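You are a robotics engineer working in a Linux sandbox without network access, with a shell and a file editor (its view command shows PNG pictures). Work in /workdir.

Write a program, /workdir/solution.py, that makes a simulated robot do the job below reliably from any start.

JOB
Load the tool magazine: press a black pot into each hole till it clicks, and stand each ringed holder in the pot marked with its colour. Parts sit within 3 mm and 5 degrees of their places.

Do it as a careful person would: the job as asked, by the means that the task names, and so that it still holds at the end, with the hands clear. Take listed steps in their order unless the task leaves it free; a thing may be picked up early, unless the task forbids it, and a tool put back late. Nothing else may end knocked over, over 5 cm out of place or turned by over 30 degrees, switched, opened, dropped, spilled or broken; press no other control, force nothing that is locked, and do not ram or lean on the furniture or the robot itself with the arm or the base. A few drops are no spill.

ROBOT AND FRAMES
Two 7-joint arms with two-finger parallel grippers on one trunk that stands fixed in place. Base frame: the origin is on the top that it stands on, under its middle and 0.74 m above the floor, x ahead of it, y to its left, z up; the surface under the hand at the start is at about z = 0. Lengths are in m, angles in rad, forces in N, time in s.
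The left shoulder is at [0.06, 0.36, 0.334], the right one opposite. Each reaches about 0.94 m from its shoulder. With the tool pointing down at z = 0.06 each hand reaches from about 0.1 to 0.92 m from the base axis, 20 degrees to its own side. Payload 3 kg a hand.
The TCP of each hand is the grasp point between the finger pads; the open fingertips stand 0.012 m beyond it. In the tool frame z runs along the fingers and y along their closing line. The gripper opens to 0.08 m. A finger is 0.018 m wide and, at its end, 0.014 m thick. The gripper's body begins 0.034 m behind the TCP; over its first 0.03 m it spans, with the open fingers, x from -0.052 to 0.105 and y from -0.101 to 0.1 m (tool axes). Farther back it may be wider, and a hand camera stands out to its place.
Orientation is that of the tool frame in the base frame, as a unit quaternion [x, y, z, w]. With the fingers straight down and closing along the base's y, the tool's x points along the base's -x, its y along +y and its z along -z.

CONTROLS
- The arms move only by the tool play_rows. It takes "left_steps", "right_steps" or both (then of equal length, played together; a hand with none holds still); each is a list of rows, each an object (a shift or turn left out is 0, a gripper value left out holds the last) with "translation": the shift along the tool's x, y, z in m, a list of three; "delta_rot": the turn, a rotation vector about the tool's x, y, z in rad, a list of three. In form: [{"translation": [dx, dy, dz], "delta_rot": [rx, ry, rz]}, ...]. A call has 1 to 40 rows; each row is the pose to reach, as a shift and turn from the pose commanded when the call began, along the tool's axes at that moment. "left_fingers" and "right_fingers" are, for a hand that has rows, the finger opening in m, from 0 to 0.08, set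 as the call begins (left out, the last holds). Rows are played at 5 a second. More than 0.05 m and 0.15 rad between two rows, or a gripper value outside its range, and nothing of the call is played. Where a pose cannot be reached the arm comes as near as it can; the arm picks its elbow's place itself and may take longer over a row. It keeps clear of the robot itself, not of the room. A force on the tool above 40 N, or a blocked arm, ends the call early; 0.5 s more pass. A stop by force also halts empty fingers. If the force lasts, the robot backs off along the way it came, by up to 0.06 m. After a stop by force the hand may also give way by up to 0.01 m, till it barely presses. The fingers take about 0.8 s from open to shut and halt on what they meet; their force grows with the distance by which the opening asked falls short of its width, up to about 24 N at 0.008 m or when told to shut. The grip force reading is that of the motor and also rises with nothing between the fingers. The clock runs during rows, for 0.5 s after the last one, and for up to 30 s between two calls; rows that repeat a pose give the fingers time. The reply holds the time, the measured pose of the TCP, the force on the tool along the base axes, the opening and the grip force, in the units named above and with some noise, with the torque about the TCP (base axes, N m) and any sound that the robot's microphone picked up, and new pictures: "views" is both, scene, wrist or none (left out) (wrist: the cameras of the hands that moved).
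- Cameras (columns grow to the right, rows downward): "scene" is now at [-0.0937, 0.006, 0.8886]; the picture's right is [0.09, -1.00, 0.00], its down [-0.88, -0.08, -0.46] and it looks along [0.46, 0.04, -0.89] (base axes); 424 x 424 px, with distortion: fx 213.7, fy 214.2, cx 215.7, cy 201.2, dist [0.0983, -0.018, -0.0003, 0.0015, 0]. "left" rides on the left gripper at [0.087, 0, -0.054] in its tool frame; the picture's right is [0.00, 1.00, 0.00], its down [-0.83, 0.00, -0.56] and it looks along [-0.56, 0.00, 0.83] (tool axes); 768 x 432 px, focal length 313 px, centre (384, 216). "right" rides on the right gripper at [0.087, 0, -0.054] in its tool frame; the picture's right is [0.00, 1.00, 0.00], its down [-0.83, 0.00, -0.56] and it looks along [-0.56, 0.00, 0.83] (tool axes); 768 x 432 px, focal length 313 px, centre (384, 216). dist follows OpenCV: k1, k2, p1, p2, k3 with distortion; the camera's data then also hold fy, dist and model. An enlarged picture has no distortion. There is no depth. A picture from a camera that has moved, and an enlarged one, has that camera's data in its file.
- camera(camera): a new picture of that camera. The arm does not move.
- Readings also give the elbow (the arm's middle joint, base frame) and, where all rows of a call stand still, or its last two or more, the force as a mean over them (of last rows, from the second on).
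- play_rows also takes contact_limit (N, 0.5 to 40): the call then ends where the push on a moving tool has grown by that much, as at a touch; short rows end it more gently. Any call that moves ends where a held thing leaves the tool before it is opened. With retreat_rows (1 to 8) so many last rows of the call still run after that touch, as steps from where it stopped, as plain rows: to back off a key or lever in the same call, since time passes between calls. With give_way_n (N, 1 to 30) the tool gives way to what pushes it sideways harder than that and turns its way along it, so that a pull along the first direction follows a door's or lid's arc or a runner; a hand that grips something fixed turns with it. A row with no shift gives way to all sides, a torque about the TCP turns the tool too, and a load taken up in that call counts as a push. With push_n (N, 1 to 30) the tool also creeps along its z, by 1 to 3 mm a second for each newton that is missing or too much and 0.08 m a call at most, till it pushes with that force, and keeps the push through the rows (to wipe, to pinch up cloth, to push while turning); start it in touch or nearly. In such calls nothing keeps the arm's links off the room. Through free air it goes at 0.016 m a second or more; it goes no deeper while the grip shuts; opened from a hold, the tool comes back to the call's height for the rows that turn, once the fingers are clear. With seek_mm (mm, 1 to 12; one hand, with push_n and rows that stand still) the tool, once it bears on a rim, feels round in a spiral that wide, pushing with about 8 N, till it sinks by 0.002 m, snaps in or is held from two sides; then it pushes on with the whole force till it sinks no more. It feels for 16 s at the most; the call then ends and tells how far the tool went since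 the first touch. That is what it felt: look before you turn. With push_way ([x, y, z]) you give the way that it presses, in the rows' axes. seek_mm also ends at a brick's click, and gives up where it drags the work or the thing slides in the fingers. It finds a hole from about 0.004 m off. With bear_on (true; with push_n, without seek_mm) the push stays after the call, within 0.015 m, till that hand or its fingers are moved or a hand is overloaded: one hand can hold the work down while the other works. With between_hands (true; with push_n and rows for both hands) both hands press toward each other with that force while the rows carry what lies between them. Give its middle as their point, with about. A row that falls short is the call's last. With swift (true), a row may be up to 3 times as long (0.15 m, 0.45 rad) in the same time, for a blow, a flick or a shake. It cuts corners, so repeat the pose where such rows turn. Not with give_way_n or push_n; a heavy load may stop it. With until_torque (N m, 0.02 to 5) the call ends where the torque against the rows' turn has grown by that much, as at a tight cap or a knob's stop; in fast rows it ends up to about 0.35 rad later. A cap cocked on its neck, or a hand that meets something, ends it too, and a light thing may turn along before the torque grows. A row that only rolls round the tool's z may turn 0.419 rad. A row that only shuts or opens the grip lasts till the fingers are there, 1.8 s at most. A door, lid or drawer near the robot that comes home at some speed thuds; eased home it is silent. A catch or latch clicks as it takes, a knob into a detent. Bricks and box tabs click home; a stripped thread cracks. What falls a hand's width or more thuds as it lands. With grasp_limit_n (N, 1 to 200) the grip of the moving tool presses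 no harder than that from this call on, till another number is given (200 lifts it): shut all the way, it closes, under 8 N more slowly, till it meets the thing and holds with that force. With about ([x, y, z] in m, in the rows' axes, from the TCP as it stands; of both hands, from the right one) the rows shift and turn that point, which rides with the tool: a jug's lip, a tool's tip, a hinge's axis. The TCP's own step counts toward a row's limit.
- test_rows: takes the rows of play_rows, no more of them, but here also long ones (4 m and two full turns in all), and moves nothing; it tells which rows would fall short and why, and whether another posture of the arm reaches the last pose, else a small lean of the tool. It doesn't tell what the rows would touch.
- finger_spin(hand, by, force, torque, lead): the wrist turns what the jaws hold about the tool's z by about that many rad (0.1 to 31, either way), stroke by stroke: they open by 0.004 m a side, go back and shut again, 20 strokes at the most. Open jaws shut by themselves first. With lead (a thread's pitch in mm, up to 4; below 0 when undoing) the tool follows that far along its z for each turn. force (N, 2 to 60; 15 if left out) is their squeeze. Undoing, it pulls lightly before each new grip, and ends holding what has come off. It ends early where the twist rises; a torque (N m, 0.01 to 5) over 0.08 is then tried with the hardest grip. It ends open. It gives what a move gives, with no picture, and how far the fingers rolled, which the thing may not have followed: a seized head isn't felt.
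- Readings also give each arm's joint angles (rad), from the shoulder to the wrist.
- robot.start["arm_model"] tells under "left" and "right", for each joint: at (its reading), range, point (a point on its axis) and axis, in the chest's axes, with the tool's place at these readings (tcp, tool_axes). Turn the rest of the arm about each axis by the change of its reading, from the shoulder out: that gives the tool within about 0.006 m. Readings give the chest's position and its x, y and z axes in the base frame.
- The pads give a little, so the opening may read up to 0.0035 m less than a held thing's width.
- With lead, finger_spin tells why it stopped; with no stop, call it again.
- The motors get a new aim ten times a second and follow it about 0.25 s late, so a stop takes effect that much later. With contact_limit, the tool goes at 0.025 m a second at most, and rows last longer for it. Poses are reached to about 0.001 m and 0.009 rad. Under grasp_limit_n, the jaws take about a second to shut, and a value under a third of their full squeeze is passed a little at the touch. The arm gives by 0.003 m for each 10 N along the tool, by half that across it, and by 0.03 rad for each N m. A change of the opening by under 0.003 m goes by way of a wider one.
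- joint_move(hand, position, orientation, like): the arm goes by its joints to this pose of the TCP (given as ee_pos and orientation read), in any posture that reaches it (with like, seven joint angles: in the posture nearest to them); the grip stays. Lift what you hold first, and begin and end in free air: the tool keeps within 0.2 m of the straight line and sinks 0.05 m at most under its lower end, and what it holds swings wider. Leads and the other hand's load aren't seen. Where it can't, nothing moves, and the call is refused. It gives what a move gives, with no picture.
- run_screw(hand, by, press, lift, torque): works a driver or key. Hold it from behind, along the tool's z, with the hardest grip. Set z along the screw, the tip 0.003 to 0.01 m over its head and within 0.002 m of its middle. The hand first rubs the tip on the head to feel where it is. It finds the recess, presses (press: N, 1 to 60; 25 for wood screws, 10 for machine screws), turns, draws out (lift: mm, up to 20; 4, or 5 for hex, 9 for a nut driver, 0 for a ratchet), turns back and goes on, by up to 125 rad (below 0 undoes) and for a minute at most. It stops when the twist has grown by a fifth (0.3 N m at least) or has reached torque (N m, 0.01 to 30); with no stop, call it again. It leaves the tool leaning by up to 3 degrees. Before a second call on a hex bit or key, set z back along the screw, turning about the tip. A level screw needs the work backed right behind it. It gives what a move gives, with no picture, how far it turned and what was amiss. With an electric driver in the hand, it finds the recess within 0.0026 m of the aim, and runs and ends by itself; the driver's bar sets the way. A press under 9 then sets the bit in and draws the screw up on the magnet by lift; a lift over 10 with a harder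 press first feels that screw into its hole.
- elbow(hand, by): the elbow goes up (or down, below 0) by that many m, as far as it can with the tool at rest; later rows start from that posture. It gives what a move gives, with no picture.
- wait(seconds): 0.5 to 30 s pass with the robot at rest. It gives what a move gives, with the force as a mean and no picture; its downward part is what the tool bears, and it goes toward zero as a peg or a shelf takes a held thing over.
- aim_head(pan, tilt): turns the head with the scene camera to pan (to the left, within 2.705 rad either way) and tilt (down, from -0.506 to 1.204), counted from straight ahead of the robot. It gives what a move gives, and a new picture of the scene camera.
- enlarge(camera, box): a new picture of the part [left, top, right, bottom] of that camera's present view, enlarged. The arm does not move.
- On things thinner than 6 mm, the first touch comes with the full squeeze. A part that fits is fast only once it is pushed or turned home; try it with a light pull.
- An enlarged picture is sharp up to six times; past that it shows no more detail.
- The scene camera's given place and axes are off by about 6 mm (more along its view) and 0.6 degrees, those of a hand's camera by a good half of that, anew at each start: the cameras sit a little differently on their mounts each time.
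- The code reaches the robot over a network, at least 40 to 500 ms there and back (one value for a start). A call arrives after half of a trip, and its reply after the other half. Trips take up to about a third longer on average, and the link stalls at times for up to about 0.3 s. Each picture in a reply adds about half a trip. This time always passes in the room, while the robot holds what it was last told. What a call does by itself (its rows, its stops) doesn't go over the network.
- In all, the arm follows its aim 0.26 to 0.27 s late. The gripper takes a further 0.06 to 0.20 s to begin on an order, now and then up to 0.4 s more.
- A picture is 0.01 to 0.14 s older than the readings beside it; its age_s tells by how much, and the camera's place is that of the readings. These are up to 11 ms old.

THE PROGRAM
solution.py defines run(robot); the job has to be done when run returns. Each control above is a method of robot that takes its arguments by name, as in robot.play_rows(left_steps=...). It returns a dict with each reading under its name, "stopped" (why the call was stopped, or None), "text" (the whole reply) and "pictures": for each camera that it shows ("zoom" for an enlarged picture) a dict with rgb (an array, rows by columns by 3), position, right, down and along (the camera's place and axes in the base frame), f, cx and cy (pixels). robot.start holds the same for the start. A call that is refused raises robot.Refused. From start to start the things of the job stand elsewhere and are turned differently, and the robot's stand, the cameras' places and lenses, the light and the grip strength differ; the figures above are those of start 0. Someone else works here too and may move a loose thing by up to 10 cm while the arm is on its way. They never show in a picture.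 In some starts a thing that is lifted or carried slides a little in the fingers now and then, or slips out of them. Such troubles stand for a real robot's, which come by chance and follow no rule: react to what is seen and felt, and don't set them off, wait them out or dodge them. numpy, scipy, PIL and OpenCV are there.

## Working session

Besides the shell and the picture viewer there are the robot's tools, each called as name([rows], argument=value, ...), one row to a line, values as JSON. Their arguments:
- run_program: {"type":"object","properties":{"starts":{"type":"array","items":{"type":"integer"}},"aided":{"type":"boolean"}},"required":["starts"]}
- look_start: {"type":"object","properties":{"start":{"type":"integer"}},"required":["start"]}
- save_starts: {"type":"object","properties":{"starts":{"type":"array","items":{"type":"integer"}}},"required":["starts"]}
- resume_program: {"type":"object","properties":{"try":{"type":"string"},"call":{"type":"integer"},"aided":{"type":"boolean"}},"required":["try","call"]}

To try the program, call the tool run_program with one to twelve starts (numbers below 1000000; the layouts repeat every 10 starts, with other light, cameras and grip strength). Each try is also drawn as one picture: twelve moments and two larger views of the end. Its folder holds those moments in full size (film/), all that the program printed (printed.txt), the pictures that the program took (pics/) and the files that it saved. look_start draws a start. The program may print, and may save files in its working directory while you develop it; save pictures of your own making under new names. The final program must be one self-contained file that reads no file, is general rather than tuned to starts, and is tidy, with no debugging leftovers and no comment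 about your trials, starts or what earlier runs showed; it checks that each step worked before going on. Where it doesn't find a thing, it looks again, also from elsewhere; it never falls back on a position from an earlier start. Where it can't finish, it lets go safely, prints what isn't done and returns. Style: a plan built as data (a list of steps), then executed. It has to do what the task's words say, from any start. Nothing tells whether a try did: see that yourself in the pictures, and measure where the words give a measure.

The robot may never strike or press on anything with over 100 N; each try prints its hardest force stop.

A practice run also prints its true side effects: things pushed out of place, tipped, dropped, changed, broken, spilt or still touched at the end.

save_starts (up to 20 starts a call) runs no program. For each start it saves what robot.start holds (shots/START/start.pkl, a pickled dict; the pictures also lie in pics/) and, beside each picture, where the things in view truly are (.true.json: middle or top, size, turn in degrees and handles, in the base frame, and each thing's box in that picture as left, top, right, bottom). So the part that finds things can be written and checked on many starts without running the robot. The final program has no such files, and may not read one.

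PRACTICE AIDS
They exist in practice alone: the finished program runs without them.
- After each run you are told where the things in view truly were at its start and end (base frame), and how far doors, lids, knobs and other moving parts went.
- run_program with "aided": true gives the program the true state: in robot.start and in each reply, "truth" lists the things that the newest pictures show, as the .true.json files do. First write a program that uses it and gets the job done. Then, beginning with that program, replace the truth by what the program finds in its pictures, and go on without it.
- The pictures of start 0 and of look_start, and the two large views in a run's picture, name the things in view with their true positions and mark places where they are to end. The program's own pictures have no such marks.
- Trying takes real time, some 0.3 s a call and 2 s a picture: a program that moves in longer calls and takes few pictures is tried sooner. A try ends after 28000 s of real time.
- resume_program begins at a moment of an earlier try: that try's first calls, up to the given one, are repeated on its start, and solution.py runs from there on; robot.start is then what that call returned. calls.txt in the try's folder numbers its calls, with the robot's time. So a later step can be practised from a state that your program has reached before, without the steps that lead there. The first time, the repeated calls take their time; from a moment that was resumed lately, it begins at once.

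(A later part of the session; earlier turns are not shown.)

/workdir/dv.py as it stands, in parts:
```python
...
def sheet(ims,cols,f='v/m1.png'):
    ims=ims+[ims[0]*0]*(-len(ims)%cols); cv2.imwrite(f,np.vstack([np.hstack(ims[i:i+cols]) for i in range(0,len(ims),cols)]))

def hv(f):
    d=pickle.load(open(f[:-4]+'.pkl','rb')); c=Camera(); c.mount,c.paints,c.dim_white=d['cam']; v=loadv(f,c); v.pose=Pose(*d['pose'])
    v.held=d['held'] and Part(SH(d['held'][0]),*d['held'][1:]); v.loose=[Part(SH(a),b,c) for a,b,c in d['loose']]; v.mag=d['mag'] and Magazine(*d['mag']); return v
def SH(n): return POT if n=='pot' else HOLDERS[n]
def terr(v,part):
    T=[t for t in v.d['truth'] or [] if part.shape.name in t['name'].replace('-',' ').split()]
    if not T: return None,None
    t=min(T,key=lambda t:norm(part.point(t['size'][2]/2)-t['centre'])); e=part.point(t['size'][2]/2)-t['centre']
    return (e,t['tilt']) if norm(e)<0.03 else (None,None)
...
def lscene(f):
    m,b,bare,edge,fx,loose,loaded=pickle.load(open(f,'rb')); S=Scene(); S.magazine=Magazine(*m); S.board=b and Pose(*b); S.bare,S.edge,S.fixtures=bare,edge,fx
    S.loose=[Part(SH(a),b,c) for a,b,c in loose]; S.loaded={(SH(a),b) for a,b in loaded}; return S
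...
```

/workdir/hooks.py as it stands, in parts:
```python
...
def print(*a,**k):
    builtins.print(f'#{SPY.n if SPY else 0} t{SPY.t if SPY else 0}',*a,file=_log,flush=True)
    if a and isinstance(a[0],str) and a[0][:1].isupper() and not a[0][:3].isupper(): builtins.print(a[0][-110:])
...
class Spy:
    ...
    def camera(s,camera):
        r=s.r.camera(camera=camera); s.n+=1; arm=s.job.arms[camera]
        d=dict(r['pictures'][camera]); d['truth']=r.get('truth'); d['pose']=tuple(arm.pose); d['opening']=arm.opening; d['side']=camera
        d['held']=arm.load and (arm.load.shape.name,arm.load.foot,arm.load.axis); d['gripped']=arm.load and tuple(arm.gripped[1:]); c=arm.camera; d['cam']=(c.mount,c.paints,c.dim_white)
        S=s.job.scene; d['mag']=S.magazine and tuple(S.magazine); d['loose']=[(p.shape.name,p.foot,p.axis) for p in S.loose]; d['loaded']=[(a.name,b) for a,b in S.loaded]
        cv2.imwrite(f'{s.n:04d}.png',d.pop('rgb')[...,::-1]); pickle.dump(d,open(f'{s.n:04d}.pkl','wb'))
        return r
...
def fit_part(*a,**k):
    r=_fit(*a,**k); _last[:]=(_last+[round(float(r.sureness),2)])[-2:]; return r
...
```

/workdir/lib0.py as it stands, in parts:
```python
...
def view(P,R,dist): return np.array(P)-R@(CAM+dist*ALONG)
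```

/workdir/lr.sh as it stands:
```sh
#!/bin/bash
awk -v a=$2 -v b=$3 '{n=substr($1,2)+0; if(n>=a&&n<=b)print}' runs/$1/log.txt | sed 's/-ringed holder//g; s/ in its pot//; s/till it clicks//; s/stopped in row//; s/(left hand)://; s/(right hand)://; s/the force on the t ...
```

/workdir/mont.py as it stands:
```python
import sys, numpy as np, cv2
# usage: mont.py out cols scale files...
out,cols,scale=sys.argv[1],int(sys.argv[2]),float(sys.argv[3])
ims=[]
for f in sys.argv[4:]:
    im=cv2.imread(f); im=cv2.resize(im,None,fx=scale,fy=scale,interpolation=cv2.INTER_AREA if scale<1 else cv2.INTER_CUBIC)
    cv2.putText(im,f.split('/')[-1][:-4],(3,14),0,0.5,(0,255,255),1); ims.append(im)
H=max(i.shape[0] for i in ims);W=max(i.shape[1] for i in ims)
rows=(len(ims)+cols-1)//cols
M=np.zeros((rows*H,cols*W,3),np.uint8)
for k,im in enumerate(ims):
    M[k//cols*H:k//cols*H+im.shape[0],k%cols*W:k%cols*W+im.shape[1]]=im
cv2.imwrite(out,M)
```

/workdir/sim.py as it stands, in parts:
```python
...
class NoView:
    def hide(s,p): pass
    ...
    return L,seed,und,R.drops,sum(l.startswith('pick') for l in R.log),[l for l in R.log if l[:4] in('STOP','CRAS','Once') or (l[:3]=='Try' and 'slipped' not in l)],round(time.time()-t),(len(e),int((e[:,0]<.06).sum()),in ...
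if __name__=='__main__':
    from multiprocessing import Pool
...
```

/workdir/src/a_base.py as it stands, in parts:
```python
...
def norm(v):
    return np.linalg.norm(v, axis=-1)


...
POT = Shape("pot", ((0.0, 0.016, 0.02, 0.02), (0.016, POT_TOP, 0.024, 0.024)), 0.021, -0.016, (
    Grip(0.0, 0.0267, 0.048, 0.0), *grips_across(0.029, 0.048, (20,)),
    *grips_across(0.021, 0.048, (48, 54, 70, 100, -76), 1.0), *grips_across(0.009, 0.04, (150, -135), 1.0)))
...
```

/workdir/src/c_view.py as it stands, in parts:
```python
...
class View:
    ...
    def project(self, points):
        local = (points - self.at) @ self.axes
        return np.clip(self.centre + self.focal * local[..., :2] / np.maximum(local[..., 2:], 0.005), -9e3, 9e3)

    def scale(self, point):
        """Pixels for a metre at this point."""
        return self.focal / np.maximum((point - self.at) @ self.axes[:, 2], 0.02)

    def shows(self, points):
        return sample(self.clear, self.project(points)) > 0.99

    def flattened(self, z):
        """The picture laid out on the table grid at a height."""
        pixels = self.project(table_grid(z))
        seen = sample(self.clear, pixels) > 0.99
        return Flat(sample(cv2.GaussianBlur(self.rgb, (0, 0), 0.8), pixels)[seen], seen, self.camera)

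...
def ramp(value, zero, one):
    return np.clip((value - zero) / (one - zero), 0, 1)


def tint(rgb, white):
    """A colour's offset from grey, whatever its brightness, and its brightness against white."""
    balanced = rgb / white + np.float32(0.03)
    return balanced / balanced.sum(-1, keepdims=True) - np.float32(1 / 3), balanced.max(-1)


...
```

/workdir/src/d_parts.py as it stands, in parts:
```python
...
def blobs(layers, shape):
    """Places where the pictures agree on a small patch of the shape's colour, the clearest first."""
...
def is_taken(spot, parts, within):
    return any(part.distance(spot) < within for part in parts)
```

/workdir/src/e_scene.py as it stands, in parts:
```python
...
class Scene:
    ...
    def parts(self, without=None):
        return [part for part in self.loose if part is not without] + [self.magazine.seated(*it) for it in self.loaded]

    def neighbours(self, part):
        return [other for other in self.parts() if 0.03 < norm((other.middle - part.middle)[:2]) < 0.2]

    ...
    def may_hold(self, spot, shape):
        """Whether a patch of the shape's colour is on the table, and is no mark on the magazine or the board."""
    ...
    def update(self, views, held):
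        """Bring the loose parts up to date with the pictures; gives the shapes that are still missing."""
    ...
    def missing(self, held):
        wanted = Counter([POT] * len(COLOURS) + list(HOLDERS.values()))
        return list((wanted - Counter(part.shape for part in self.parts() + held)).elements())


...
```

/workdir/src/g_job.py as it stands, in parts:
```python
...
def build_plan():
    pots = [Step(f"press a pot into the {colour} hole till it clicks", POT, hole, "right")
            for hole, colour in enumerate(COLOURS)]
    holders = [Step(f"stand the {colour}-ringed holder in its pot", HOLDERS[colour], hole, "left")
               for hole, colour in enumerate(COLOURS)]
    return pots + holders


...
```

```bash
cd /workdir && ./lr.sh 018_start51 60 480 | grep -E "LETGO|MOVED|SLID|UPDATE|Trying|Putting|CHOOSE.*tilt [1-9]|DRAG|ELBOW" | sed 's/press a pot into the//; s/magazine pot/pot/' | cut -c1-170 | head -50
```

```text
#72 t120.9 MOVED pot [0.611, 0.031, 0.057] [0.611, 0.033, 0.066] 73 tcp [0.607 0.09 0.061]
#73 t122.3 MOVED pot [0.611, 0.033, 0.066] [0.611, 0.026, 0.066] 73 tcp [0.607 0.09 0.06 ]
#77 t127.0 Trying again:  teal hole (a pot part is no longer where it was).
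#86 t139.2 UPDATE missing [] 4 views 1.8s [('pot', [0.609, 0.015, 0.062], 72)]
#86 t139.2 CHOOSE pot right [0.609 0.015 0.062] tilt 72 lean 100 h 0.021 head -1.56 cost 2.1
#97 t161.4 LETGO pot [ 0.468 -0.02 0.103] 1.9
#98 t162.6 MOVED pot [0.478, -0.018, 0.102] [0.524, -0.015, 0.05] 22 tcp [ 0.445 -0.028 0.102]
#98 t162.6 Trying again:  teal hole (dropped on purpose).
#108 t177.1 UPDATE missing ['pot'] 4 views 2.2s []
#126 t207.6 UPDATE missing ['pot'] 13 views 3.1s []
#135 t224.3 UPDATE missing ['pot'] 17 views 6.6s []
#153 t258.0 UPDATE missing ['pot'] 26 views 9.1s []
#184 t313.5 Trying again:  yellow hole (the pot part slipped from the fingers).
#194 t327.4 UPDATE missing [] 4 views 3.1s [('pot', [0.52, -0.01, 0.039], 22)]
#194 t327.4 CHOOSE pot right [ 0.52 -0.01 0.039] tilt 22 lean 0 h 0.027 head -1.05 cost 0.8
#224 t374.2 LETGO pot [0.408 0.049 0.106] 0.0
#225 t375.4 Trying again:  purple hole (dropped on purpose).
#235 t389.9 UPDATE missing [] 4 views 0.6s [('pot', [0.406, 0.051, 0.036], 0)]
#283 t457.9 LETGO pot [ 0.386 -0.029 0.106] 0.0
#284 t459.1 MOVED pot [0.385, -0.03, 0.084] [0.313, -0.081, 0.013] 180 tcp [0.408 0.054 0.104]
#284 t459.1 Trying again:  orange hole (dropped on purpose).
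#288 t466.2 ELBOW reset right [ 0.8 -0.3 -0.8 2.3 -0.2 1.6 0.1] [-0.1 -0.2 -0. 2.3 -0. 1.6 -0.1] at [ 0.41 -0.4 0.31] [-0. -0. 0.] None 3.1
#295 t476.2 UPDATE missing [] 4 views 1.1s [('pot', [0.312, -0.079, 0.026], 174)]
#295 t476.2 CHOOSE pot right [ 0.312 -0.079 0.026] tilt 174 lean 150 h 0.009 head 2.28 cost 3.6
#301 t488.8 Trying again:  orange hole (the pot part is not quite where it was thought to be).
#302 t491.1 CHOOSE pot right [ 0.312 -0.08 0.026] tilt 179 lean 150 h 0.009 head 2.79 cost 1.6
#311 t502.6 Trying again:  orange hole (the fingers did not close on the pot part).
#322 t519.8 UPDATE missing [] 4 views 0.3s [('pot', [0.312, -0.078, 0.025], 174)]
#322 t519.8 CHOOSE pot right [ 0.312 -0.078 0.025] tilt 174 lean -135 h 0.009 head -0.92 cost 3.7
#331 t534.4 Trying again:  orange hole (the fingers did not close on the pot part).
#341 t548.3 UPDATE missing [] 4 views 0.3s [('pot', [0.311, -0.079, 0.025], 175)]
#341 t548.3 CHOOSE pot right [ 0.311 -0.079 0.025] tilt 175 lean 150 h 0.009 head 2.28 cost 3.4
#347 t560.0 Trying again:  orange hole (the pot part is not quite where it was thought to be).
#348 t562.4 CHOOSE pot right [ 0.311 -0.08 0.026] tilt 179 lean -135 h 0.009 head 0.18 cost 2.0
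#356 t575.8 MOVED pot [0.313, -0.081, 0.013] [0.309, -0.079, 0.014] 179 tcp [ 0.314 -0.078 0.021]
#357 t577.2 Trying again:  orange hole (the fingers did not close on the pot part).
#367 t590.8 UPDATE missing [] 4 views 0.3s [('pot', [0.308, -0.078, 0.026], 178)]
#367 t590.8 CHOOSE pot right [ 0.308 -0.078 0.026] tilt 178 lean -135 h 0.009 head 0.85 cost 2.4
#376 t605.7 Trying again:  orange hole (the fingers did not close on the pot part).
#386 t621.3 UPDATE missing [] 4 views 0.2s [('pot', [0.306, -0.075, 0.026], 175)]
#414 t665.2 Trying again:  blue hole (the pot part slipped from the fingers).
#424 t679.5 UPDATE missing [] 4 views 1.3s [('pot', [0.306, -0.075, 0.025], 175), ('pot', [0.488, -0.404, 0.02], 72)]
#424 t679.5 CHOOSE pot right [ 0.488 -0.404 0.02 ] tilt 72 lean -76 h 0.021 head -1.75 cost 4.0
#426 t686.8 Trying again:  blue hole (the pot part is no longer where it was).
#429 t692.8 ELBOW reset right [ 0.8 -0.4 -0.9 2.4 -0.3 1.7 0.2] [-0.1 -0.3 -0. 2.4 -0.1 1.6 -0.1] at [ 0.38 -0.42 0.31] [0. 0. 0.] None 2.4
#436 t704.5 UPDATE missing [] 4 views 1.6s [('pot', [0.306, -0.075, 0.026], 175), ('pot', [0.489, -0.404, 0.019], 72)]
#436 t704.5 CHOOSE pot right [ 0.306 -0.075 0.026] tilt 175 lean 150 h 0.009 head 2.28 cost 4.1
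#442 t717.6 Trying again:  blue hole (the pot part is not quite where it was thought to be).
#443 t720.0 CHOOSE pot right [ 0.306 -0.076 0.026] tilt 179 lean 150 h 0.009 head 2.79 cost 2.1
#452 t731.4 Trying again:  blue hole (the fingers did not close on the pot part).
```

```bash
cd /workdir && ./lr.sh 018_start51 30 77 | cut -c1-150; ./lr.sh 018_start51 302 311 | cut -c1-150; ls runs/018_start51/03[01]*.png; awk '$1>=306&&$1<=311' runs/018_start51/q.txt | cut -c1-40
```

```text
#34 t56.7 UPDATE missing [] 8 views 3.6s []
#34 t56.7 CHOOSE pot right [ 0.611 -0.121 0.007] tilt 0 lean 0 h 0.027 head 2.97 cost 0.0
#36 t64.4 measure [ 0.6118 -0.1211 0.0056] [0.91, 0.91] err [-1.2 0.9 0.6] tilt 0.0/0
#38 t66.1 measure [ 0.6118 -0.1212 0.0056] [0.92, 0.86] err [-1.2 0.8 0.6] tilt 0.0/0
#40 t69.0 measure [ 0.6118 -0.1213 0.0057] [0.92, 0.85] err [-1.2 0.7 0.7] tilt 0.0/0
#44 t73.4 load [ 0.5 -0.3 30.5] [-0.003 0. -1. ] [0.82] op 0.0463 err [-0.8 0.3 0.7] tilt 0.1/0
#45 t76.5 SLID magazine pot [11. 59. 25.] [0.61, 0.031, 0.057] tilt 0 op 0.0 tcp [0.608 0.091 0.1 ]
#45 t76.5 None 10 the held thing left the tool F [0.6, 0.5, -1.1] tcp [0.6084 0.0913 0.0996]
#46 t77.7 Trying again: press a pot into the red hole (the pot part slipped from the fingers).
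#57 t94.6 UPDATE missing [] 4 views 0.8s [('pot', [0.453, -0.251, 0.068], 73)]
#57 t94.6 CHOOSE pot right [ 0.713 -0.109 0.001] tilt 0 lean 0 h 0.027 head 0.0 cost 0.0
#59 t99.2 measure [ 0.7121 -0.1092 0.0028] [0.88, 0.89] err [-2.9 0.8 2.8] tilt 0.0/0
#61 t100.8 measure [ 0.7122 -0.1091 0.0019] [0.94, 0.91] err [-2.8 0.9 1.9] tilt 0.0/0
#63 t103.7 measure [ 0.7126 -0.1091 0.0012] [0.92, 0.86] err [-2.4 0.9 1.2] tilt 0.0/0
#67 t108.2 load [-0.9 1.2 30.4] [ 0.002 0. -1. ] [0.58] op 0.0469 err [-2. 0.7 1.7] tilt 0.0/0
#69 t111.6 load [-0.9 0.8 31.8] [ 0.001 -0. -1. ] [0.63] op 0.0469 err [-1.7 1.1 0.5] tilt 0.1/0
#70 t112.5 lined 0 [0.608 0.091 0.028] tcp [0.6075 0.0905 0.0598] off [-0.3 0.4 34.1] q [ 0.61 0.79 0.1 1.52 -0.09 0.83 0.74]
#71 t114.3 None 6 changed F [-0.5, -0.4, 0.7] tcp [0.6076 0.0909 0.0824]
#72 t120.9 MOVED magazine pot [0.611, 0.031, 0.057] [0.611, 0.033, 0.066] 73 tcp [0.607 0.09 0.061]
#72 t120.9 snap 2 it sank and bears again, or i seek F [0.1, -0.7, 0.3] tcp [0.6072 0.0903 0.0606]
#73 t122.3 MOVED magazine pot [0.611, 0.033, 0.066] [0.611, 0.026, 0.066] 73 tcp [0.607 0.09 0.06 ]
#75 t124.1 measure [0.6079 0.0913 0.0307] [0.83, 0.83] err [-2.1 1.3 2.7] tilt 0.0/0
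#75 t124.1 CHOOSE pot right [ 0.544 -0.19 0.005] tilt 0 lean 0 h 0.027 head -0.17 cost 0.0
#77 t127.0 Trying again: press a pot into the teal hole (a pot part is no longer where it was).
#302 t491.1 CHOOSE pot right [ 0.312 -0.08 0.026] tilt 179 lean 150 h 0.009 head 2.79 cost 1.6
#304 t493.6 measure [ 0.31 -0.08 0.0251] [0.78, 0.8] err [-2.9 1. -0.9] tilt 179.5/180
#306 t495.5 measure [ 0.3106 -0.0801 0.0255] [0.84, 0.82] err [-2.4 1. -0.5] tilt 179.5/180
#308 t498.5 measure [ 0.3104 -0.0798 0.0255] [0.84, 0.74] err [-2.3 1. -0.5] tilt 178.6/180
#311 t502.6 Trying again: press a pot into the orange hole (the fingers did not close on the pot part).
runs/018_start51/0301.png
runs/018_start51/0304.png
runs/018_start51/0306.png
runs/018_start51/0308.png
runs/018_start51/0316.png
runs/018_start51/0318.png
307 right 0.317 -0.082 0.027 0.227 -0.26
309 right 0.313 -0.08 0.02 0.2267 -0.256
310 right 0.313 -0.08 0.02 0.2277 -0.256
311 right 0.314 -0.08 0.02 0.2277 -0.256
```

```bash
cd /workdir && cat > t33.py <<'EOF'
exec(open('dv.py').read())
def crop(v,c,size=200,r=.07,txt=''):
    p=v.project(np.array(c)); r=v.scale(np.array(c))*r; k=size/(2*r)
    im=cv2.warpAffine(v.rgb[...,::-1].astype(np.uint8),np.array([[k,0,size/2-k*p[0]],[0,k,size/2-k*p[1]]]),(size,size),flags=cv2.INTER_CUBIC)
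    im=(255*(im/255.)**0.7).astype(np.uint8); cv2.putText(im,v.name+txt,(2,12),0,0.4,(0,255,255),1); return im
def vs(R,a,b): return [hv(f) for f in sorted(glob.glob(f'runs/{R}/0*.png')+glob.glob(f'runs/{R}/1*.png')) if a<=int(f[-8:-4])<=b]
if __name__=='__main__':
    ims=[]
    for R,a,b,c in eval(sys.argv[1]):
        ims+=([crop(v,c) for v in vs(R,a,b) if v.shows(np.array([c]))[0]]+[np.zeros((200,200,3),np.uint8)]*6)[:int(sys.argv[2])]
    sheet(ims,6)
EOF
python3 t33.py "[('018_start51',47,57,(.61,.031,.057)),('018_start51',47,57,(.453,-.251,.068)),('018_start51',99,126,(.524,-.015,.05)),('018_start51',120,126,(.524,-.015,.05)),('018_start51',415,426,(.488,-.41,.02)),('018_start51',425,436,(.488,-.41,.02))]" 3; sed -n 1,110p src/c_view.py
```

```text
# ---------------------------------------------------------------------------- pictures

PAINTS = np.array([(205, 50, 45), (85, 205, 190), (240, 215, 40), (130, 60, 165), (55, 160, 65),
                   (240, 130, 35), (45, 80, 195), (235, 165, 190), (225, 222, 216)], np.float32)
DISC_GREY = np.array([0.347, 0.353, 0.372], np.float32)  # against white
CELL = 0.004  # of maps of the table
Flat = namedtuple("Flat", "colours seen camera")  # the colours of those cells that are seen


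class Camera:
    """What has been learnt about a hand camera: its mounting error and how it shows the paints."""

    def __init__(self):
        self.mount = np.zeros(7)  # shift, turn and change of focal length
        self.paints = PAINTS
        self.dim_white = PAINTS[-1]  # white as told by a dark grey, which is never overexposed


class View:
    """One picture of a hand camera."""

    def __init__(self, picture, camera, pose, opening):
        self.rgb, self.camera = picture["rgb"].astype(np.float32), camera
        left, _, right = np.linalg.svd(np.stack([picture[k] for k in ("right", "down", "along")], 1))
        self.given = Pose(np.array(picture["position"], float), left @ right), picture["f"]
        self.centre = np.array([picture["cx"], picture["cy"]]) - 0.5
        self.remount(camera.mount)
        hidden = np.zeros(self.rgb.shape[:2], np.uint8)
        for middle, half in list(zip(*hand_boxes(opening)))[-6:]:
            fill_hull(hidden, self.project(pose.at + (middle + (half + 0.0012) * CORNERS) @ pose.axes.T), 1)
        self.clear = 1 - hidden.astype(np.float32)

    def remount(self, mount):
        (at, axes), focal = self.given
        self.at, self.axes, self.focal = at + axes @ mount[:3], axes @ turn(mount[3:6]), focal * (1 + mount[6])

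    def project(self, points):
        local = (points - self.at) @ self.axes
        return np.clip(self.centre + self.focal * local[..., :2] / np.maximum(local[..., 2:], 0.005), -9e3, 9e3)

    def scale(self, point):
        """Pixels for a metre at this point."""
        return self.focal / np.maximum((point - self.at) @ self.axes[:, 2], 0.02)

    def shows(self, points):
        return sample(self.clear, self.project(points)) > 0.99

    def flattened(self, z):
        """The picture laid out on the table grid at a height."""
        pixels = self.project(table_grid(z))
        seen = sample(self.clear, pixels) > 0.99
        return Flat(sample(cv2.GaussianBlur(self.rgb, (0, 0), 0.8), pixels)[seen], seen, self.camera)

    def hide(self, part):
        for rims in section_rims(part):
            fill_hull(self.clear, self.project(rims), 0)


def fill_hull(image, pixels, value):
    cv2.fillConvexPoly(image, cv2.convexHull(np.round(pixels * 8).astype(np.int32)), value, shift=3)


def sample(image, pixels):
    """The image's values at these pixels; 0 outside it."""
    grid = np.asarray(pixels, np.float32)
    if not grid.size:
        return np.zeros(pixels.shape[:-1] + image.shape[2:], np.float32)
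    grid = grid if grid.ndim == 3 else grid.reshape(1, -1, 2)
    return cv2.remap(image, grid, None, cv2.INTER_LINEAR).reshape(pixels.shape[:-1] + image.shape[2:])


def table_grid(z, cell=CELL):
    """Points on a level plane over all that the arms can reach; rows run along x, columns along y."""
    x, y = np.meshgrid(np.arange(0.08, 0.86, cell), np.arange(-0.70, 0.80, cell), indexing="ij")
    return np.stack([x, y, np.full_like(x, z)], -1)


def ramp(value, zero, one):
    return np.clip((value - zero) / (one - zero), 0, 1)


def tint(rgb, white):
    """A colour's offset from grey, whatever its brightness, and its brightness against white."""
    balanced = rgb / white + np.float32(0.03)
    return balanced / balanced.sum(-1, keepdims=True) - np.float32(1 / 3), balanced.max(-1)


def hue_likeness(hue, paint, faintest):
    """From 0 to 1, how much hues are that of a paint, at no less than a share of its strength."""
    strength = hue @ paint / (paint @ paint)
    off_hue = norm(hue - strength[..., None] * paint) / (0.03 + np.maximum(strength, 0) * norm(paint))
    return ramp(strength, faintest, faintest + 0.2) * ramp(off_hue, 0.32, 0.22)


def likeness(rgb, shape, camera, lenient=False):
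    """From 0 to 1, how much colours look like a pot, or like the paint of this holder's ring.

    With lenient, the paint may be washed out where the picture is overexposed, or be in deep shade.
    """
    if shape is POT:
        hue, light = tint(rgb, camera.dim_white)
        return ramp(light, 0.9, 0.2) * ramp(norm(hue), 0.06, 0.035)
    hue, light = tint(rgb, camera.paints[-1])
    if shape.name == "white":
        colourfulness = np.minimum(norm(hue), norm(tint(rgb, camera.dim_white)[0]))
        return ramp(light, 0.42, 0.8) * ramp(colourfulness, 0.045, 0.03)
    paint, paint_light = tint(camera.paints[COLOURS.index(shape.name)], camera.paints[-1])
    pale_enough = ramp(norm(hue), 0.19, 0.15) if shape.name == "pink" else 1.0
    faintest = 0.55 - 0.43 * lenient * ramp(rgb.max(-1), 200, 250)
    return hue_likeness(hue, paint, faintest) * pale_enough * ramp(light / paint_light + 0.2 * lenient, 0.35, 0.5)
```

View /workdir/v/m1.png

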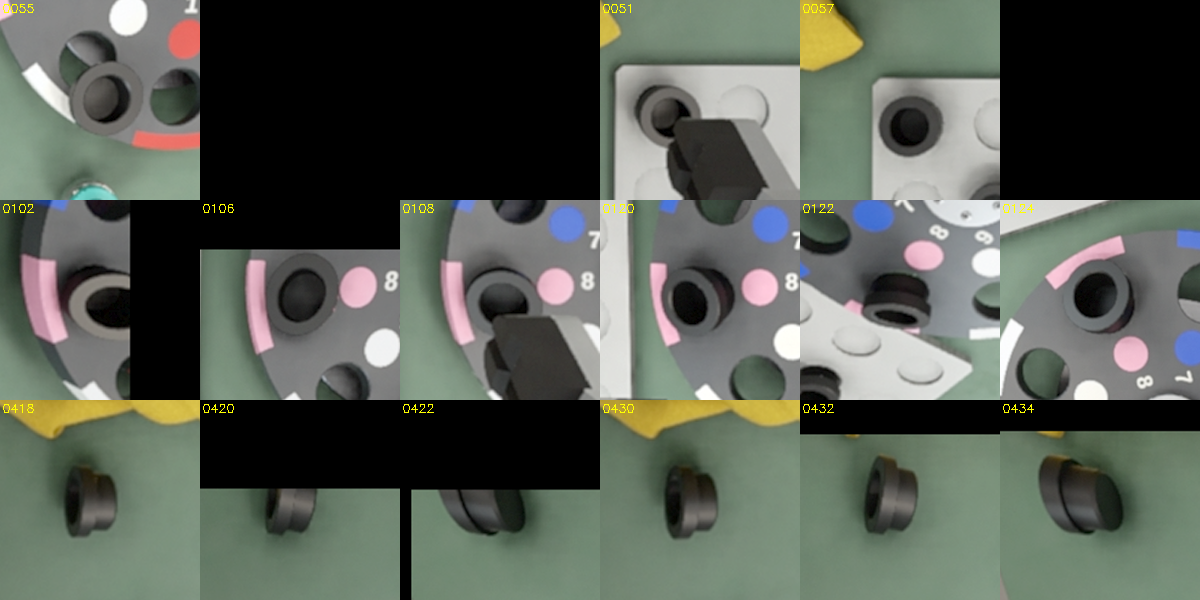

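```bash
cd /workdir && sed -n 110,180p src/c_view.py; cat > t34.py <<'EOF'
# offline re-run of all recorded searches for a lost part
exec(open('dv.py').read())
from multiprocessing import Pool
def events(R):
    out=[]
    for l in open(f'runs/{R}/log.txt'):
        m=re.match(r'#(\d+) .*UPDATE missing (.*?) (\d+) views',l)
        if m and int(m[1])>40: out.append((R,int(m[1]),int(m[3])))
    return out
def setup(R,n,k):
    fs=[f for f in sorted(glob.glob(f'runs/{R}/[01]*.png')) if int(f[-8:-4])<=n][-k:]; vs=[hv(f) for f in fs]
    S=lscene(f'runs/{R}/scene{n:04d}.pk'); S.board=lscene(sorted(glob.glob(f'runs/{R}/scene*.pk'))[0]).board
    S.loose=vs[0].loose; S.loaded={(SH(a),b) for a,b in vs[0].d['loaded']}
    return S,vs
def one(e):
    S,vs=setup(*e)
    if vs[0].held: return
    want=S.missing([])
    if not want: return
    old=S.parts(); t=time.time(); miss=S.update(vs,[]); t=time.time()-t
    new=[p for p in S.parts() if not any(o.shape is p.shape and norm(o.middle-p.middle)<.015 for o in old)]
    def d(p):
        e,tl=terr(vs[-1],p); return f"{p.shape.name}{(p.middle*1000).round().astype(int)}t{np.degrees(p.tilt):.0f}"+('' if e is None else f'/{tl} e{norm(e)*1000:.0f}')+' s%.2f n%d'%fit_part(vs,p,.002,.02,S.neighbours(p))[1:]
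    return f"{e[0][1:3]}_{e[0][9:]} #{e[1]} v{e[2]} {t:.0f}s {'MISS '+','.join(m.name for m in miss) if miss else ''} "+'; '.join(map(d,new))
if __name__=='__main__':
    E=[e for R in sorted(sum((glob.glob('runs/'+a) for a in sys.argv[1:]),[])) for e in events(R[5:])]
    with Pool(2) as P:
        for r in P.imap(one,E):
            if r: print(re.sub(r' +',' ',r))
EOF
export OMP_NUM_THREADS=1; time python3 t34.py '018*' '015*' > /tmp/base.txt; wc -l /tmp/base.txt; grep pot /tmp/base.txt | cut -c1-140 | head -70
```

```text
    return hue_likeness(hue, paint, faintest) * pale_enough * ramp(light / paint_light + 0.2 * lenient, 0.35, 0.5)


class Scan:
    """The edges on short lines across a picture: for each half pixel, where exactly one is and how strong.

    rating(slope, inside, outside) rates a place from the change of colour and the colours on both sides.
    """

    def __init__(self, view, pixels, normals, reach, rating):
        steps = np.arange(-np.ceil(reach) - 2.5, np.ceil(reach) + 2.6, 0.5)
        lines = pixels[:, None] + steps[:, None] * normals[:, None]
        aside = normals[:, None, ::-1] * (1, -1)
        colours = sum(sample(view.rgb, lines + k * aside) for k in (-1, 0, 1)) / 3
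        slope = 2 * gaussian_filter1d(colours, 1.8, axis=1, order=1)
        clear, size = sample(view.clear, lines) > 0.99, norm(slope)
        before, here, after = size[:, 4:-6], size[:, 5:-5], size[:, 6:-4]
        crest = (here >= before) & (here > after) & clear[:, :-10] & clear[:, 10:]
        self.strengths = crest * rating(slope[:, 5:-5], colours[:, :-10], colours[:, 10:])
        self.offsets = steps[5:-5] + crest * 0.25 * (after - before) / np.maximum(2 * here - before - after, 1e-6)

    def nearest(self, expected, within):
        """On each line, the offset and strength of the best edge near an expected offset."""
        best = (self.strengths * np.exp(-((self.offsets - np.c_[expected]) / within) ** 2)).argmax(1)
        return self.offsets[np.arange(len(best)), best], self.strengths[np.arange(len(best)), best]

    def support(self, expected, within):
        """For rows of expected offsets, how well each is backed by an edge, from 0 to 1."""
        clearness = ramp(self.strengths, 0.4, 2.5).astype(np.float32)
        spread = cv2.blur(cv2.dilate(clearness, np.ones((1, 2 * round(2 * within) + 1))), (2 * round(within) + 1, 1))
        columns = np.round(2 * expected).astype(int) + spread.shape[1] // 2 + 1
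        return np.pad(spread, ((0, 0), (1, 1)))[np.arange(len(spread)), np.clip(columns, 0, spread.shape[1] + 1)]


def edge_normals(view, points, tangents, outward):
    """The pixels of edge points and the unit normals there, turned to the outward side."""
    pixels = view.project(points)
    normals = unit(view.project(points + 1e-4 * tangents) - pixels)[:, ::-1] * (1, -1)
    flip = ((view.project(points + 1e-4 * outward) - pixels) * normals).sum(1) < 0
    return pixels, np.where(flip[:, None], -normals, normals)


def is_hidden(view, points, parts):
    """Which of the points lie behind one of the parts."""
    cover = np.zeros(view.clear.shape, np.uint8)
    for part in parts:
        if (part.middle - view.at) @ view.axes[:, 2] > 0.02:
            for rims in section_rims(part):
                fill_hull(cover, view.project(rims), 255)
    return sample(cv2.dilate(cover, np.ones((5, 5))), view.project(points)) > 0


def section_rims(part):
    """For each section of the part, points on its lower and upper rim."""
    circle = level(around(24)) @ turn(swing(UP, part.axis)).T
    return [np.vstack([part.point(low) + first * circle, part.point(high) + last * circle])
            for low, high, first, last in part.shape.sections]


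# ---------------------------------------------------------------------------- finding the magazine

def spot_magazine(view, cell=0.002):
    """Search a picture for the circle of colour dots; gives the magazine roughly, or None."""
    grid = table_grid(DISC_TOP, cell)
    flat = sample(view.rgb * view.clear[..., None], view.project(grid))
    radius = np.hypot(*np.mgrid[-10:11, -10:11]) * cell

    def mean_and_spread(zone):
        kernel = (zone / zone.sum()).astype(np.float32)
        mean = cv2.filter2D(flat, -1, kernel)
        return mean, np.sqrt(np.maximum(cv2.filter2D(flat ** 2, -1, kernel) - mean ** 2, 0).sum(2))
76 /tmp/base.txt
15_41 #97 v4 2s MISS pot 
15_41 #116 v13 2s MISS pot 
15_41 #125 v17 5s MISS pot 
15_41 #143 v26 8s MISS pot 
15_41 #218 v4 2s pot[549 51 49]t82 s0.58 n55
15_41 #299 v4 2s pot[402 114 70]t116/121 e18 s0.73 n40
15_41 #310 v4 2s pot[402 109 77]t114/121 e26 s0.60 n40
15_41 #321 v4 2s MISS pot 
15_41 #340 v13 3s pot[402 127 56]t118/121 e1 s0.76 n260
15_41 #433 v4 0s pot[ 670 -356 23]t0/0 e2 s0.80 n119
15_41 #518 v4 5s MISS pot blue[425 96 54]t88/88 e12 s0.67 n25
15_41 #536 v13 6s pot[376 119 49]t177/180 e1 s0.87 n216; blue[424 100 64]t88/88 e2 s0.77 n322
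15_42 #95 v4 1s pot[508 46 66]t73 s0.66 n77
15_42 #196 v4 0s pot[400 -47 22]t0/0 e2 s0.73 n107
15_42 #212 v4 0s pot[346 -62 23]t0/0 e2 s0.90 n107
15_44 #95 v4 1s pot[590 -59 25]t72/72 e1 s0.73 n168
15_44 #188 v4 1s pot[423 -41 24]t73/72 e2 s0.56 n84
15_47 #94 v4 2s pot[514 -71 28]t41/39 e1 s0.68 n220
15_47 #221 v4 0s pot[ 363 -229 21]t0/0 e1 s0.89 n101
18_51 #57 v4 1s pot[ 472 -242 74]t73 s0.39 n64
18_51 #108 v4 2s MISS pot 
18_51 #126 v13 2s MISS pot 
18_51 #135 v17 6s MISS pot 
18_51 #153 v26 8s MISS pot 
18_51 #194 v4 3s pot[ 332 -166 22]t0 s0.88 n108; pot[524 -17 59]t22/22 e2 s0.72 n131
18_51 #235 v4 0s pot[406 51 57]t0 s0.66 n54
18_51 #295 v4 1s pot[312 -81 5]t174/180 e1 s0.92 n60
18_51 #424 v4 1s pot[ 486 -424 26]t72/72 e3 s0.76 n128
18_51 #436 v4 1s pot[ 486 -424 25]t72/72 e2 s0.66 n188
18_51 #538 v4 1s pot[ 486 -424 25]t72 s0.67 n166
18_51 #578 v4 1s pot[ 486 -424 26]t72 s0.76 n131
18_51 #596 v13 2s pot[ 486 -424 26]t72 s0.64 n289
18_51 #605 v17 3s pot[ 486 -424 26]t72 s0.64 n289
18_51 #623 v26 4s pot[ 486 -424 26]t72 s0.64 n289
18_51 #639 v4 1s pot[ 486 -424 26]t72 s0.60 n204
18_51 #811 v4 1s pot[ 486 -424 26]t72/72 e3 s0.79 n130
18_52 #94 v4 0s pot[501 47 66]t10 s0.87 n62
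18_52 #169 v4 0s pot[453 -67 21]t0/0 e1 s0.85 n168
18_52 #225 v4 0s pot[571 -65 25]t14/15 e1 s0.77 n212
18_52 #242 v4 0s pot[571 -66 24]t14/15 e1 s0.80 n165
18_54 #95 v4 2s MISS pot 
18_54 #113 v13 2s MISS pot 
18_54 #122 v17 2s pot[178 674 63]t116 s0.64 n44
18_54 #205 v4 2s MISS pot 
18_54 #223 v13 1s MISS pot 
18_54 #232 v17 2s pot[151 718 29]t78 s0.71 n20
18_54 #271 v4 0s pot[ 595 -435 22]t0/0 e2 s0.80 n171
18_54 #317 v4 1s pot[564 18 62]t0/40 e6 s0.57 n83
18_54 #329 v4 1s pot[566 11 73]t37/40 e15 s0.63 n62
18_54 #356 v4 1s pot[259 138 81]t79 s0.53 n40
18_54 #368 v4 2s MISS pot 
18_54 #386 v13 3s pot[526 3 72]t45/43 e2 s0.67 n442
18_57 #93 v4 1s pot[508 81 71]t0/0 e1 s0.85 n93
18_57 #176 v4 2s MISS pot 
18_57 #194 v13 1s pot[410 46 66]t0/0 e1 s0.78 n431
18_57 #257 v4 0s pot[532 -67 24]t7/8 e1 s0.75 n199
real	1m20.171s
user	2m37.202s
sys	0m0.783s
```

```bash
cd /workdir && ./lr.sh 018_start54 80 470 | grep -E "LETGO|MOVED|SLID|Trying|Putting|CHOOSE.*tilt [1-9]|DRAG|ELBOW|40 N|passed" | sed 's/press a pot into the//; s/magazine pot/pot/' | cut -c1-140 | head -40; ./lr.sh 015_start41 80 97 | grep -E "LETGO|MOVED"; python3 - <<'EOF'
exec(open('/workdir/dv.py').read())
for R,n in (('018_start54',113),('018_start54',223),('015_start41',116)):
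    v=hv(f'runs/{R}/{n:04d}.png'); print([(t['centre'],t['tilt']) for t in v.d['truth'] if 'pot' in t['name'] and t['centre'][2]>.03])
EOF
python3 mont.py v/m1.png 3 0.55 runs/018_start54/0107.png runs/018_start54/0217.png runs/015_start41/0110.png runs/018_start54/0113.png runs/018_start54/0223.png runs/015_start41/0116.png
```

```text
#84 t143.2 LETGO pot [ 0.568 -0. 0.102] 0.0
#85 t144.6 MOVED pot [0.567, 0.0, 0.084] [0.566, 0.013, 0.054] 40 tcp [0.546 0.083 0.101]
#85 t144.6 Trying again:  yellow hole (dropped on purpose).
#194 t331.3 LETGO pot [ 0.496 -0.028 0.105] 0.0
#195 t332.7 MOVED pot [0.497, -0.028, 0.085] [0.499, -0.017, 0.054] 38 tcp [0.434 0.027 0.105]
#195 t332.7 Trying again:  orange hole (dropped on purpose).
#260 t450.1 MOVED pot [0.562, -0.394, 0.013] [0.595, -0.433, 0.013] 0 tcp [ 0.56 -0.397 0.043]
#261 t450.1 Trying again:  blue hole (the pot part is no longer where it was).
#294 t502.4 Putting off:  pink hole (there is no room for the hand).
#294 t502.4 Putting off:  white hole (there is no room for the hand).
#302 t516.9 CHOOSE pot left [0.178 0.693 0.072] tilt 116 lean -76 h 0.021 head -1.5 cost 1.4
#307 t528.9 Trying again:  pink hole (the pot part is no longer where it was).
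#320 t557.7 Trying again:  pink hole (the pot part is no longer where it was).
#329 t571.0 CHOOSE pot right [ 0.567 -0.002 0.056] tilt 37 lean 0 h 0.027 head 1.75 cost 0.2
#333 t580.9 Trying again:  pink hole (the pot part is not quite where it was thought to be).
#334 t582.8 CHOOSE pot right [0.566 0.003 0.046] tilt 40 lean 0 h 0.027 head 1.75 cost 0.5
#345 t597.6 LETGO pot [ 0.521 -0.001 0.107] 0.2
#346 t598.9 MOVED pot [0.522, -0.005, 0.09] [0.524, -0.001, 0.066] 43 tcp [ 0.5 -0.014 0.107]
#346 t598.9 Trying again:  pink hole (dropped on purpose).
#356 t616.5 CHOOSE pot right [0.259 0.118 0.077] tilt 79 lean -76 h 0.021 head 1.68 cost 1.8
#358 t624.4 ELBOW reset right [ 0.4 0.7 0.8 1.7 -0.1 1.2 -0.5] [ 1. 0.5 0. 1.7 0.3 1.2 -0.8] at [0.31 0.21 0.2 ] [0. 1. 0.] None 2.2
#359 t624.4 Trying again:  pink hole (the pot part is no longer where it was).
#386 t676.2 CHOOSE pot right [ 0.519 -0.01 0.057] tilt 45 lean 20 h 0.029 head 4.23 cost 0.0
#397 t699.1 SLID pot [-2. 1. -1.] [0.501, -0.016, 0.078] tilt 10 op 0.0458 tcp [ 0.499 -0.016 0.096]
#397 t699.1 MOVED pot [0.499, -0.017, 0.054] [0.5, -0.015, 0.042] 0 tcp [ 0.499 -0.016 0.096]
#406 t706.5 Trying again:  pink hole (the pot part did not go home).
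#408 t708.5 Trying again:  pink hole (the pot part has shifted in the fingers).
#422 t739.2 ELBOW reset right [-0.1 -0.1 0.8 2.6 0.1 0.7 -0.1] [ 0.7 -0.1 0. 2.6 0. 0.7 -0. ] at [ 0.41 -0.07 0.2 ] [-0. 1. 0.] None 2.4
#440 t778.1 Trying again:  pink hole (the pot part did not go home).
#448 t802.4 Trying again:  pink hole (the pot part did not go home).
#451 t808.6 CHOOSE pot right [ 0.5 -0.017 0.055] tilt 1 lean 0 h 0.027 head 0.52 cost 0.0
#85 t136.6 LETGO pot [0.535 0.045 0.133] 1.3
[([0.566, 0.013, 0.054], 40), ([0.596, 0.08, 0.041], 0)]
[([0.566, 0.013, 0.054], 40), ([0.499, -0.017, 0.054], 38), ([0.396, 0.134, 0.041], 0), ([0.596, 0.08, 0.041], 0)]
[([0.585, 0.158, 0.041], 0), ([0.61, 0.09, 0.041], 0)]
```

View /workdir/v/m1.png

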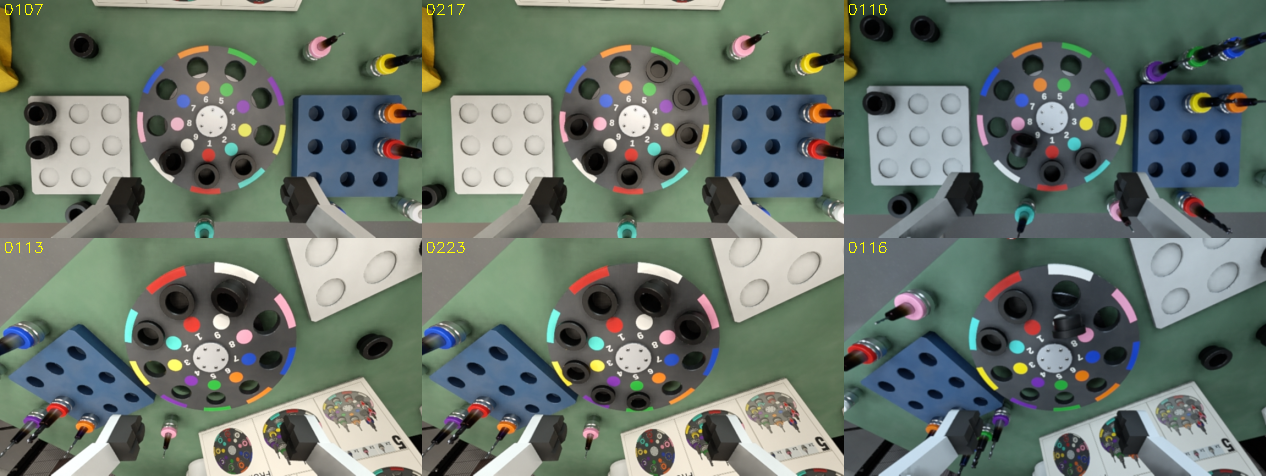

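```bash
cd /workdir && cat > t35.py <<'EOF'
exec(open('t34.py').read().split("def one")[0])
C=[('015_start41',116,13,(.549,.051,.06)),('015_start41',340,13,(.402,.127,.056)),('015_start41',536,13,(.376,.119,.055)),('018_start51',126,13,(.524,-.017,.059)),('018_start54',113,13,(.566,.013,.058)),('018_start54',223,13,(.499,-.017,.058)),('018_start54',386,13,(.526,.003,.07)),('018_start57',194,13,(.41,.046,.066))]
ims=[]
for R,n,k,c in C:
    S,vs=setup(R,n,k); vs=vs[:4]+vs[-4:]; c=np.array(c)
    for mask in (0,1):
        if mask:
            for v in vs:
                for p in S.parts():
                    if norm(p.middle-c)>.02: v.hide(p)
        layers = {z: [view.flattened(z) for view in vs] for z in (0.025, 0.035, 0.046, 0.058, 0.07, 0.082)}
        for hi,lo in((.9,.2),(.3,.15),(.22,.12)):
            def likeness(rgb,shape,camera,lenient=False):
                hue, light = tint(rgb, camera.dim_white); return ramp(light, hi, lo) * ramp(norm(hue), 0.06, 0.035)
            sp=[s for s in blobs(layers,POT) if S.may_hold(s,POT) and not is_taken(s,S.parts(),.006)]
            d=[norm((s-c)[:2]) for s in sp]; i=np.argmin(d); print(f'{i:2d}/{len(sp):2d} {d[i]*1000:3.0f} z{sp[i][2]*1000:.0f}',end=' | ')
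    print(R,n)
EOF
python3 t35.py
```

```text
 5/115   8 z70 |  2/58  11 z58 |  1/84  11 z58 |  4/133   4 z70 |  2/28  11 z70 |  1/33  11 z58 | 015_start41 116
 5/134   7 z70 | 55/62  71 z25 | 24/71 213 z35 |  5/143  12 z82 | 30/33  71 z25 | 39/40 227 z70 | 015_start41 340
 0/155   3 z58 |  0/35   1 z58 | 12/23  57 z25 |  0/152   4 z58 | 17/28  70 z25 | 11/17  62 z25 | 015_start41 536
78/116  84 z82 | 46/68  93 z70 | 76/114  51 z82 | 63/141  84 z82 | 30/37  94 z70 | 26/31  94 z70 | 018_start51 126
100/127  70 z25 |  0/83   2 z58 |  0/85   4 z58 | 93/131  70 z25 |  0/41   2 z58 |  0/54   4 z58 | 018_start54 113
99/121  68 z25 |  0/78  71 z58 | 78/102  43 z82 | 101/128  68 z25 |  0/45  71 z58 | 65/67  43 z82 | 018_start54 223
 2/135   7 z70 |  0/65   9 z70 |  0/84   9 z70 |  6/137   7 z70 |  0/41   9 z70 |  0/60   9 z70 | 018_start54 386
 0/124   6 z70 |  0/63   3 z58 |  2/114   3 z58 |  0/138   6 z70 |  0/28   3 z58 |  2/32   3 z58 | 018_start57 194
```

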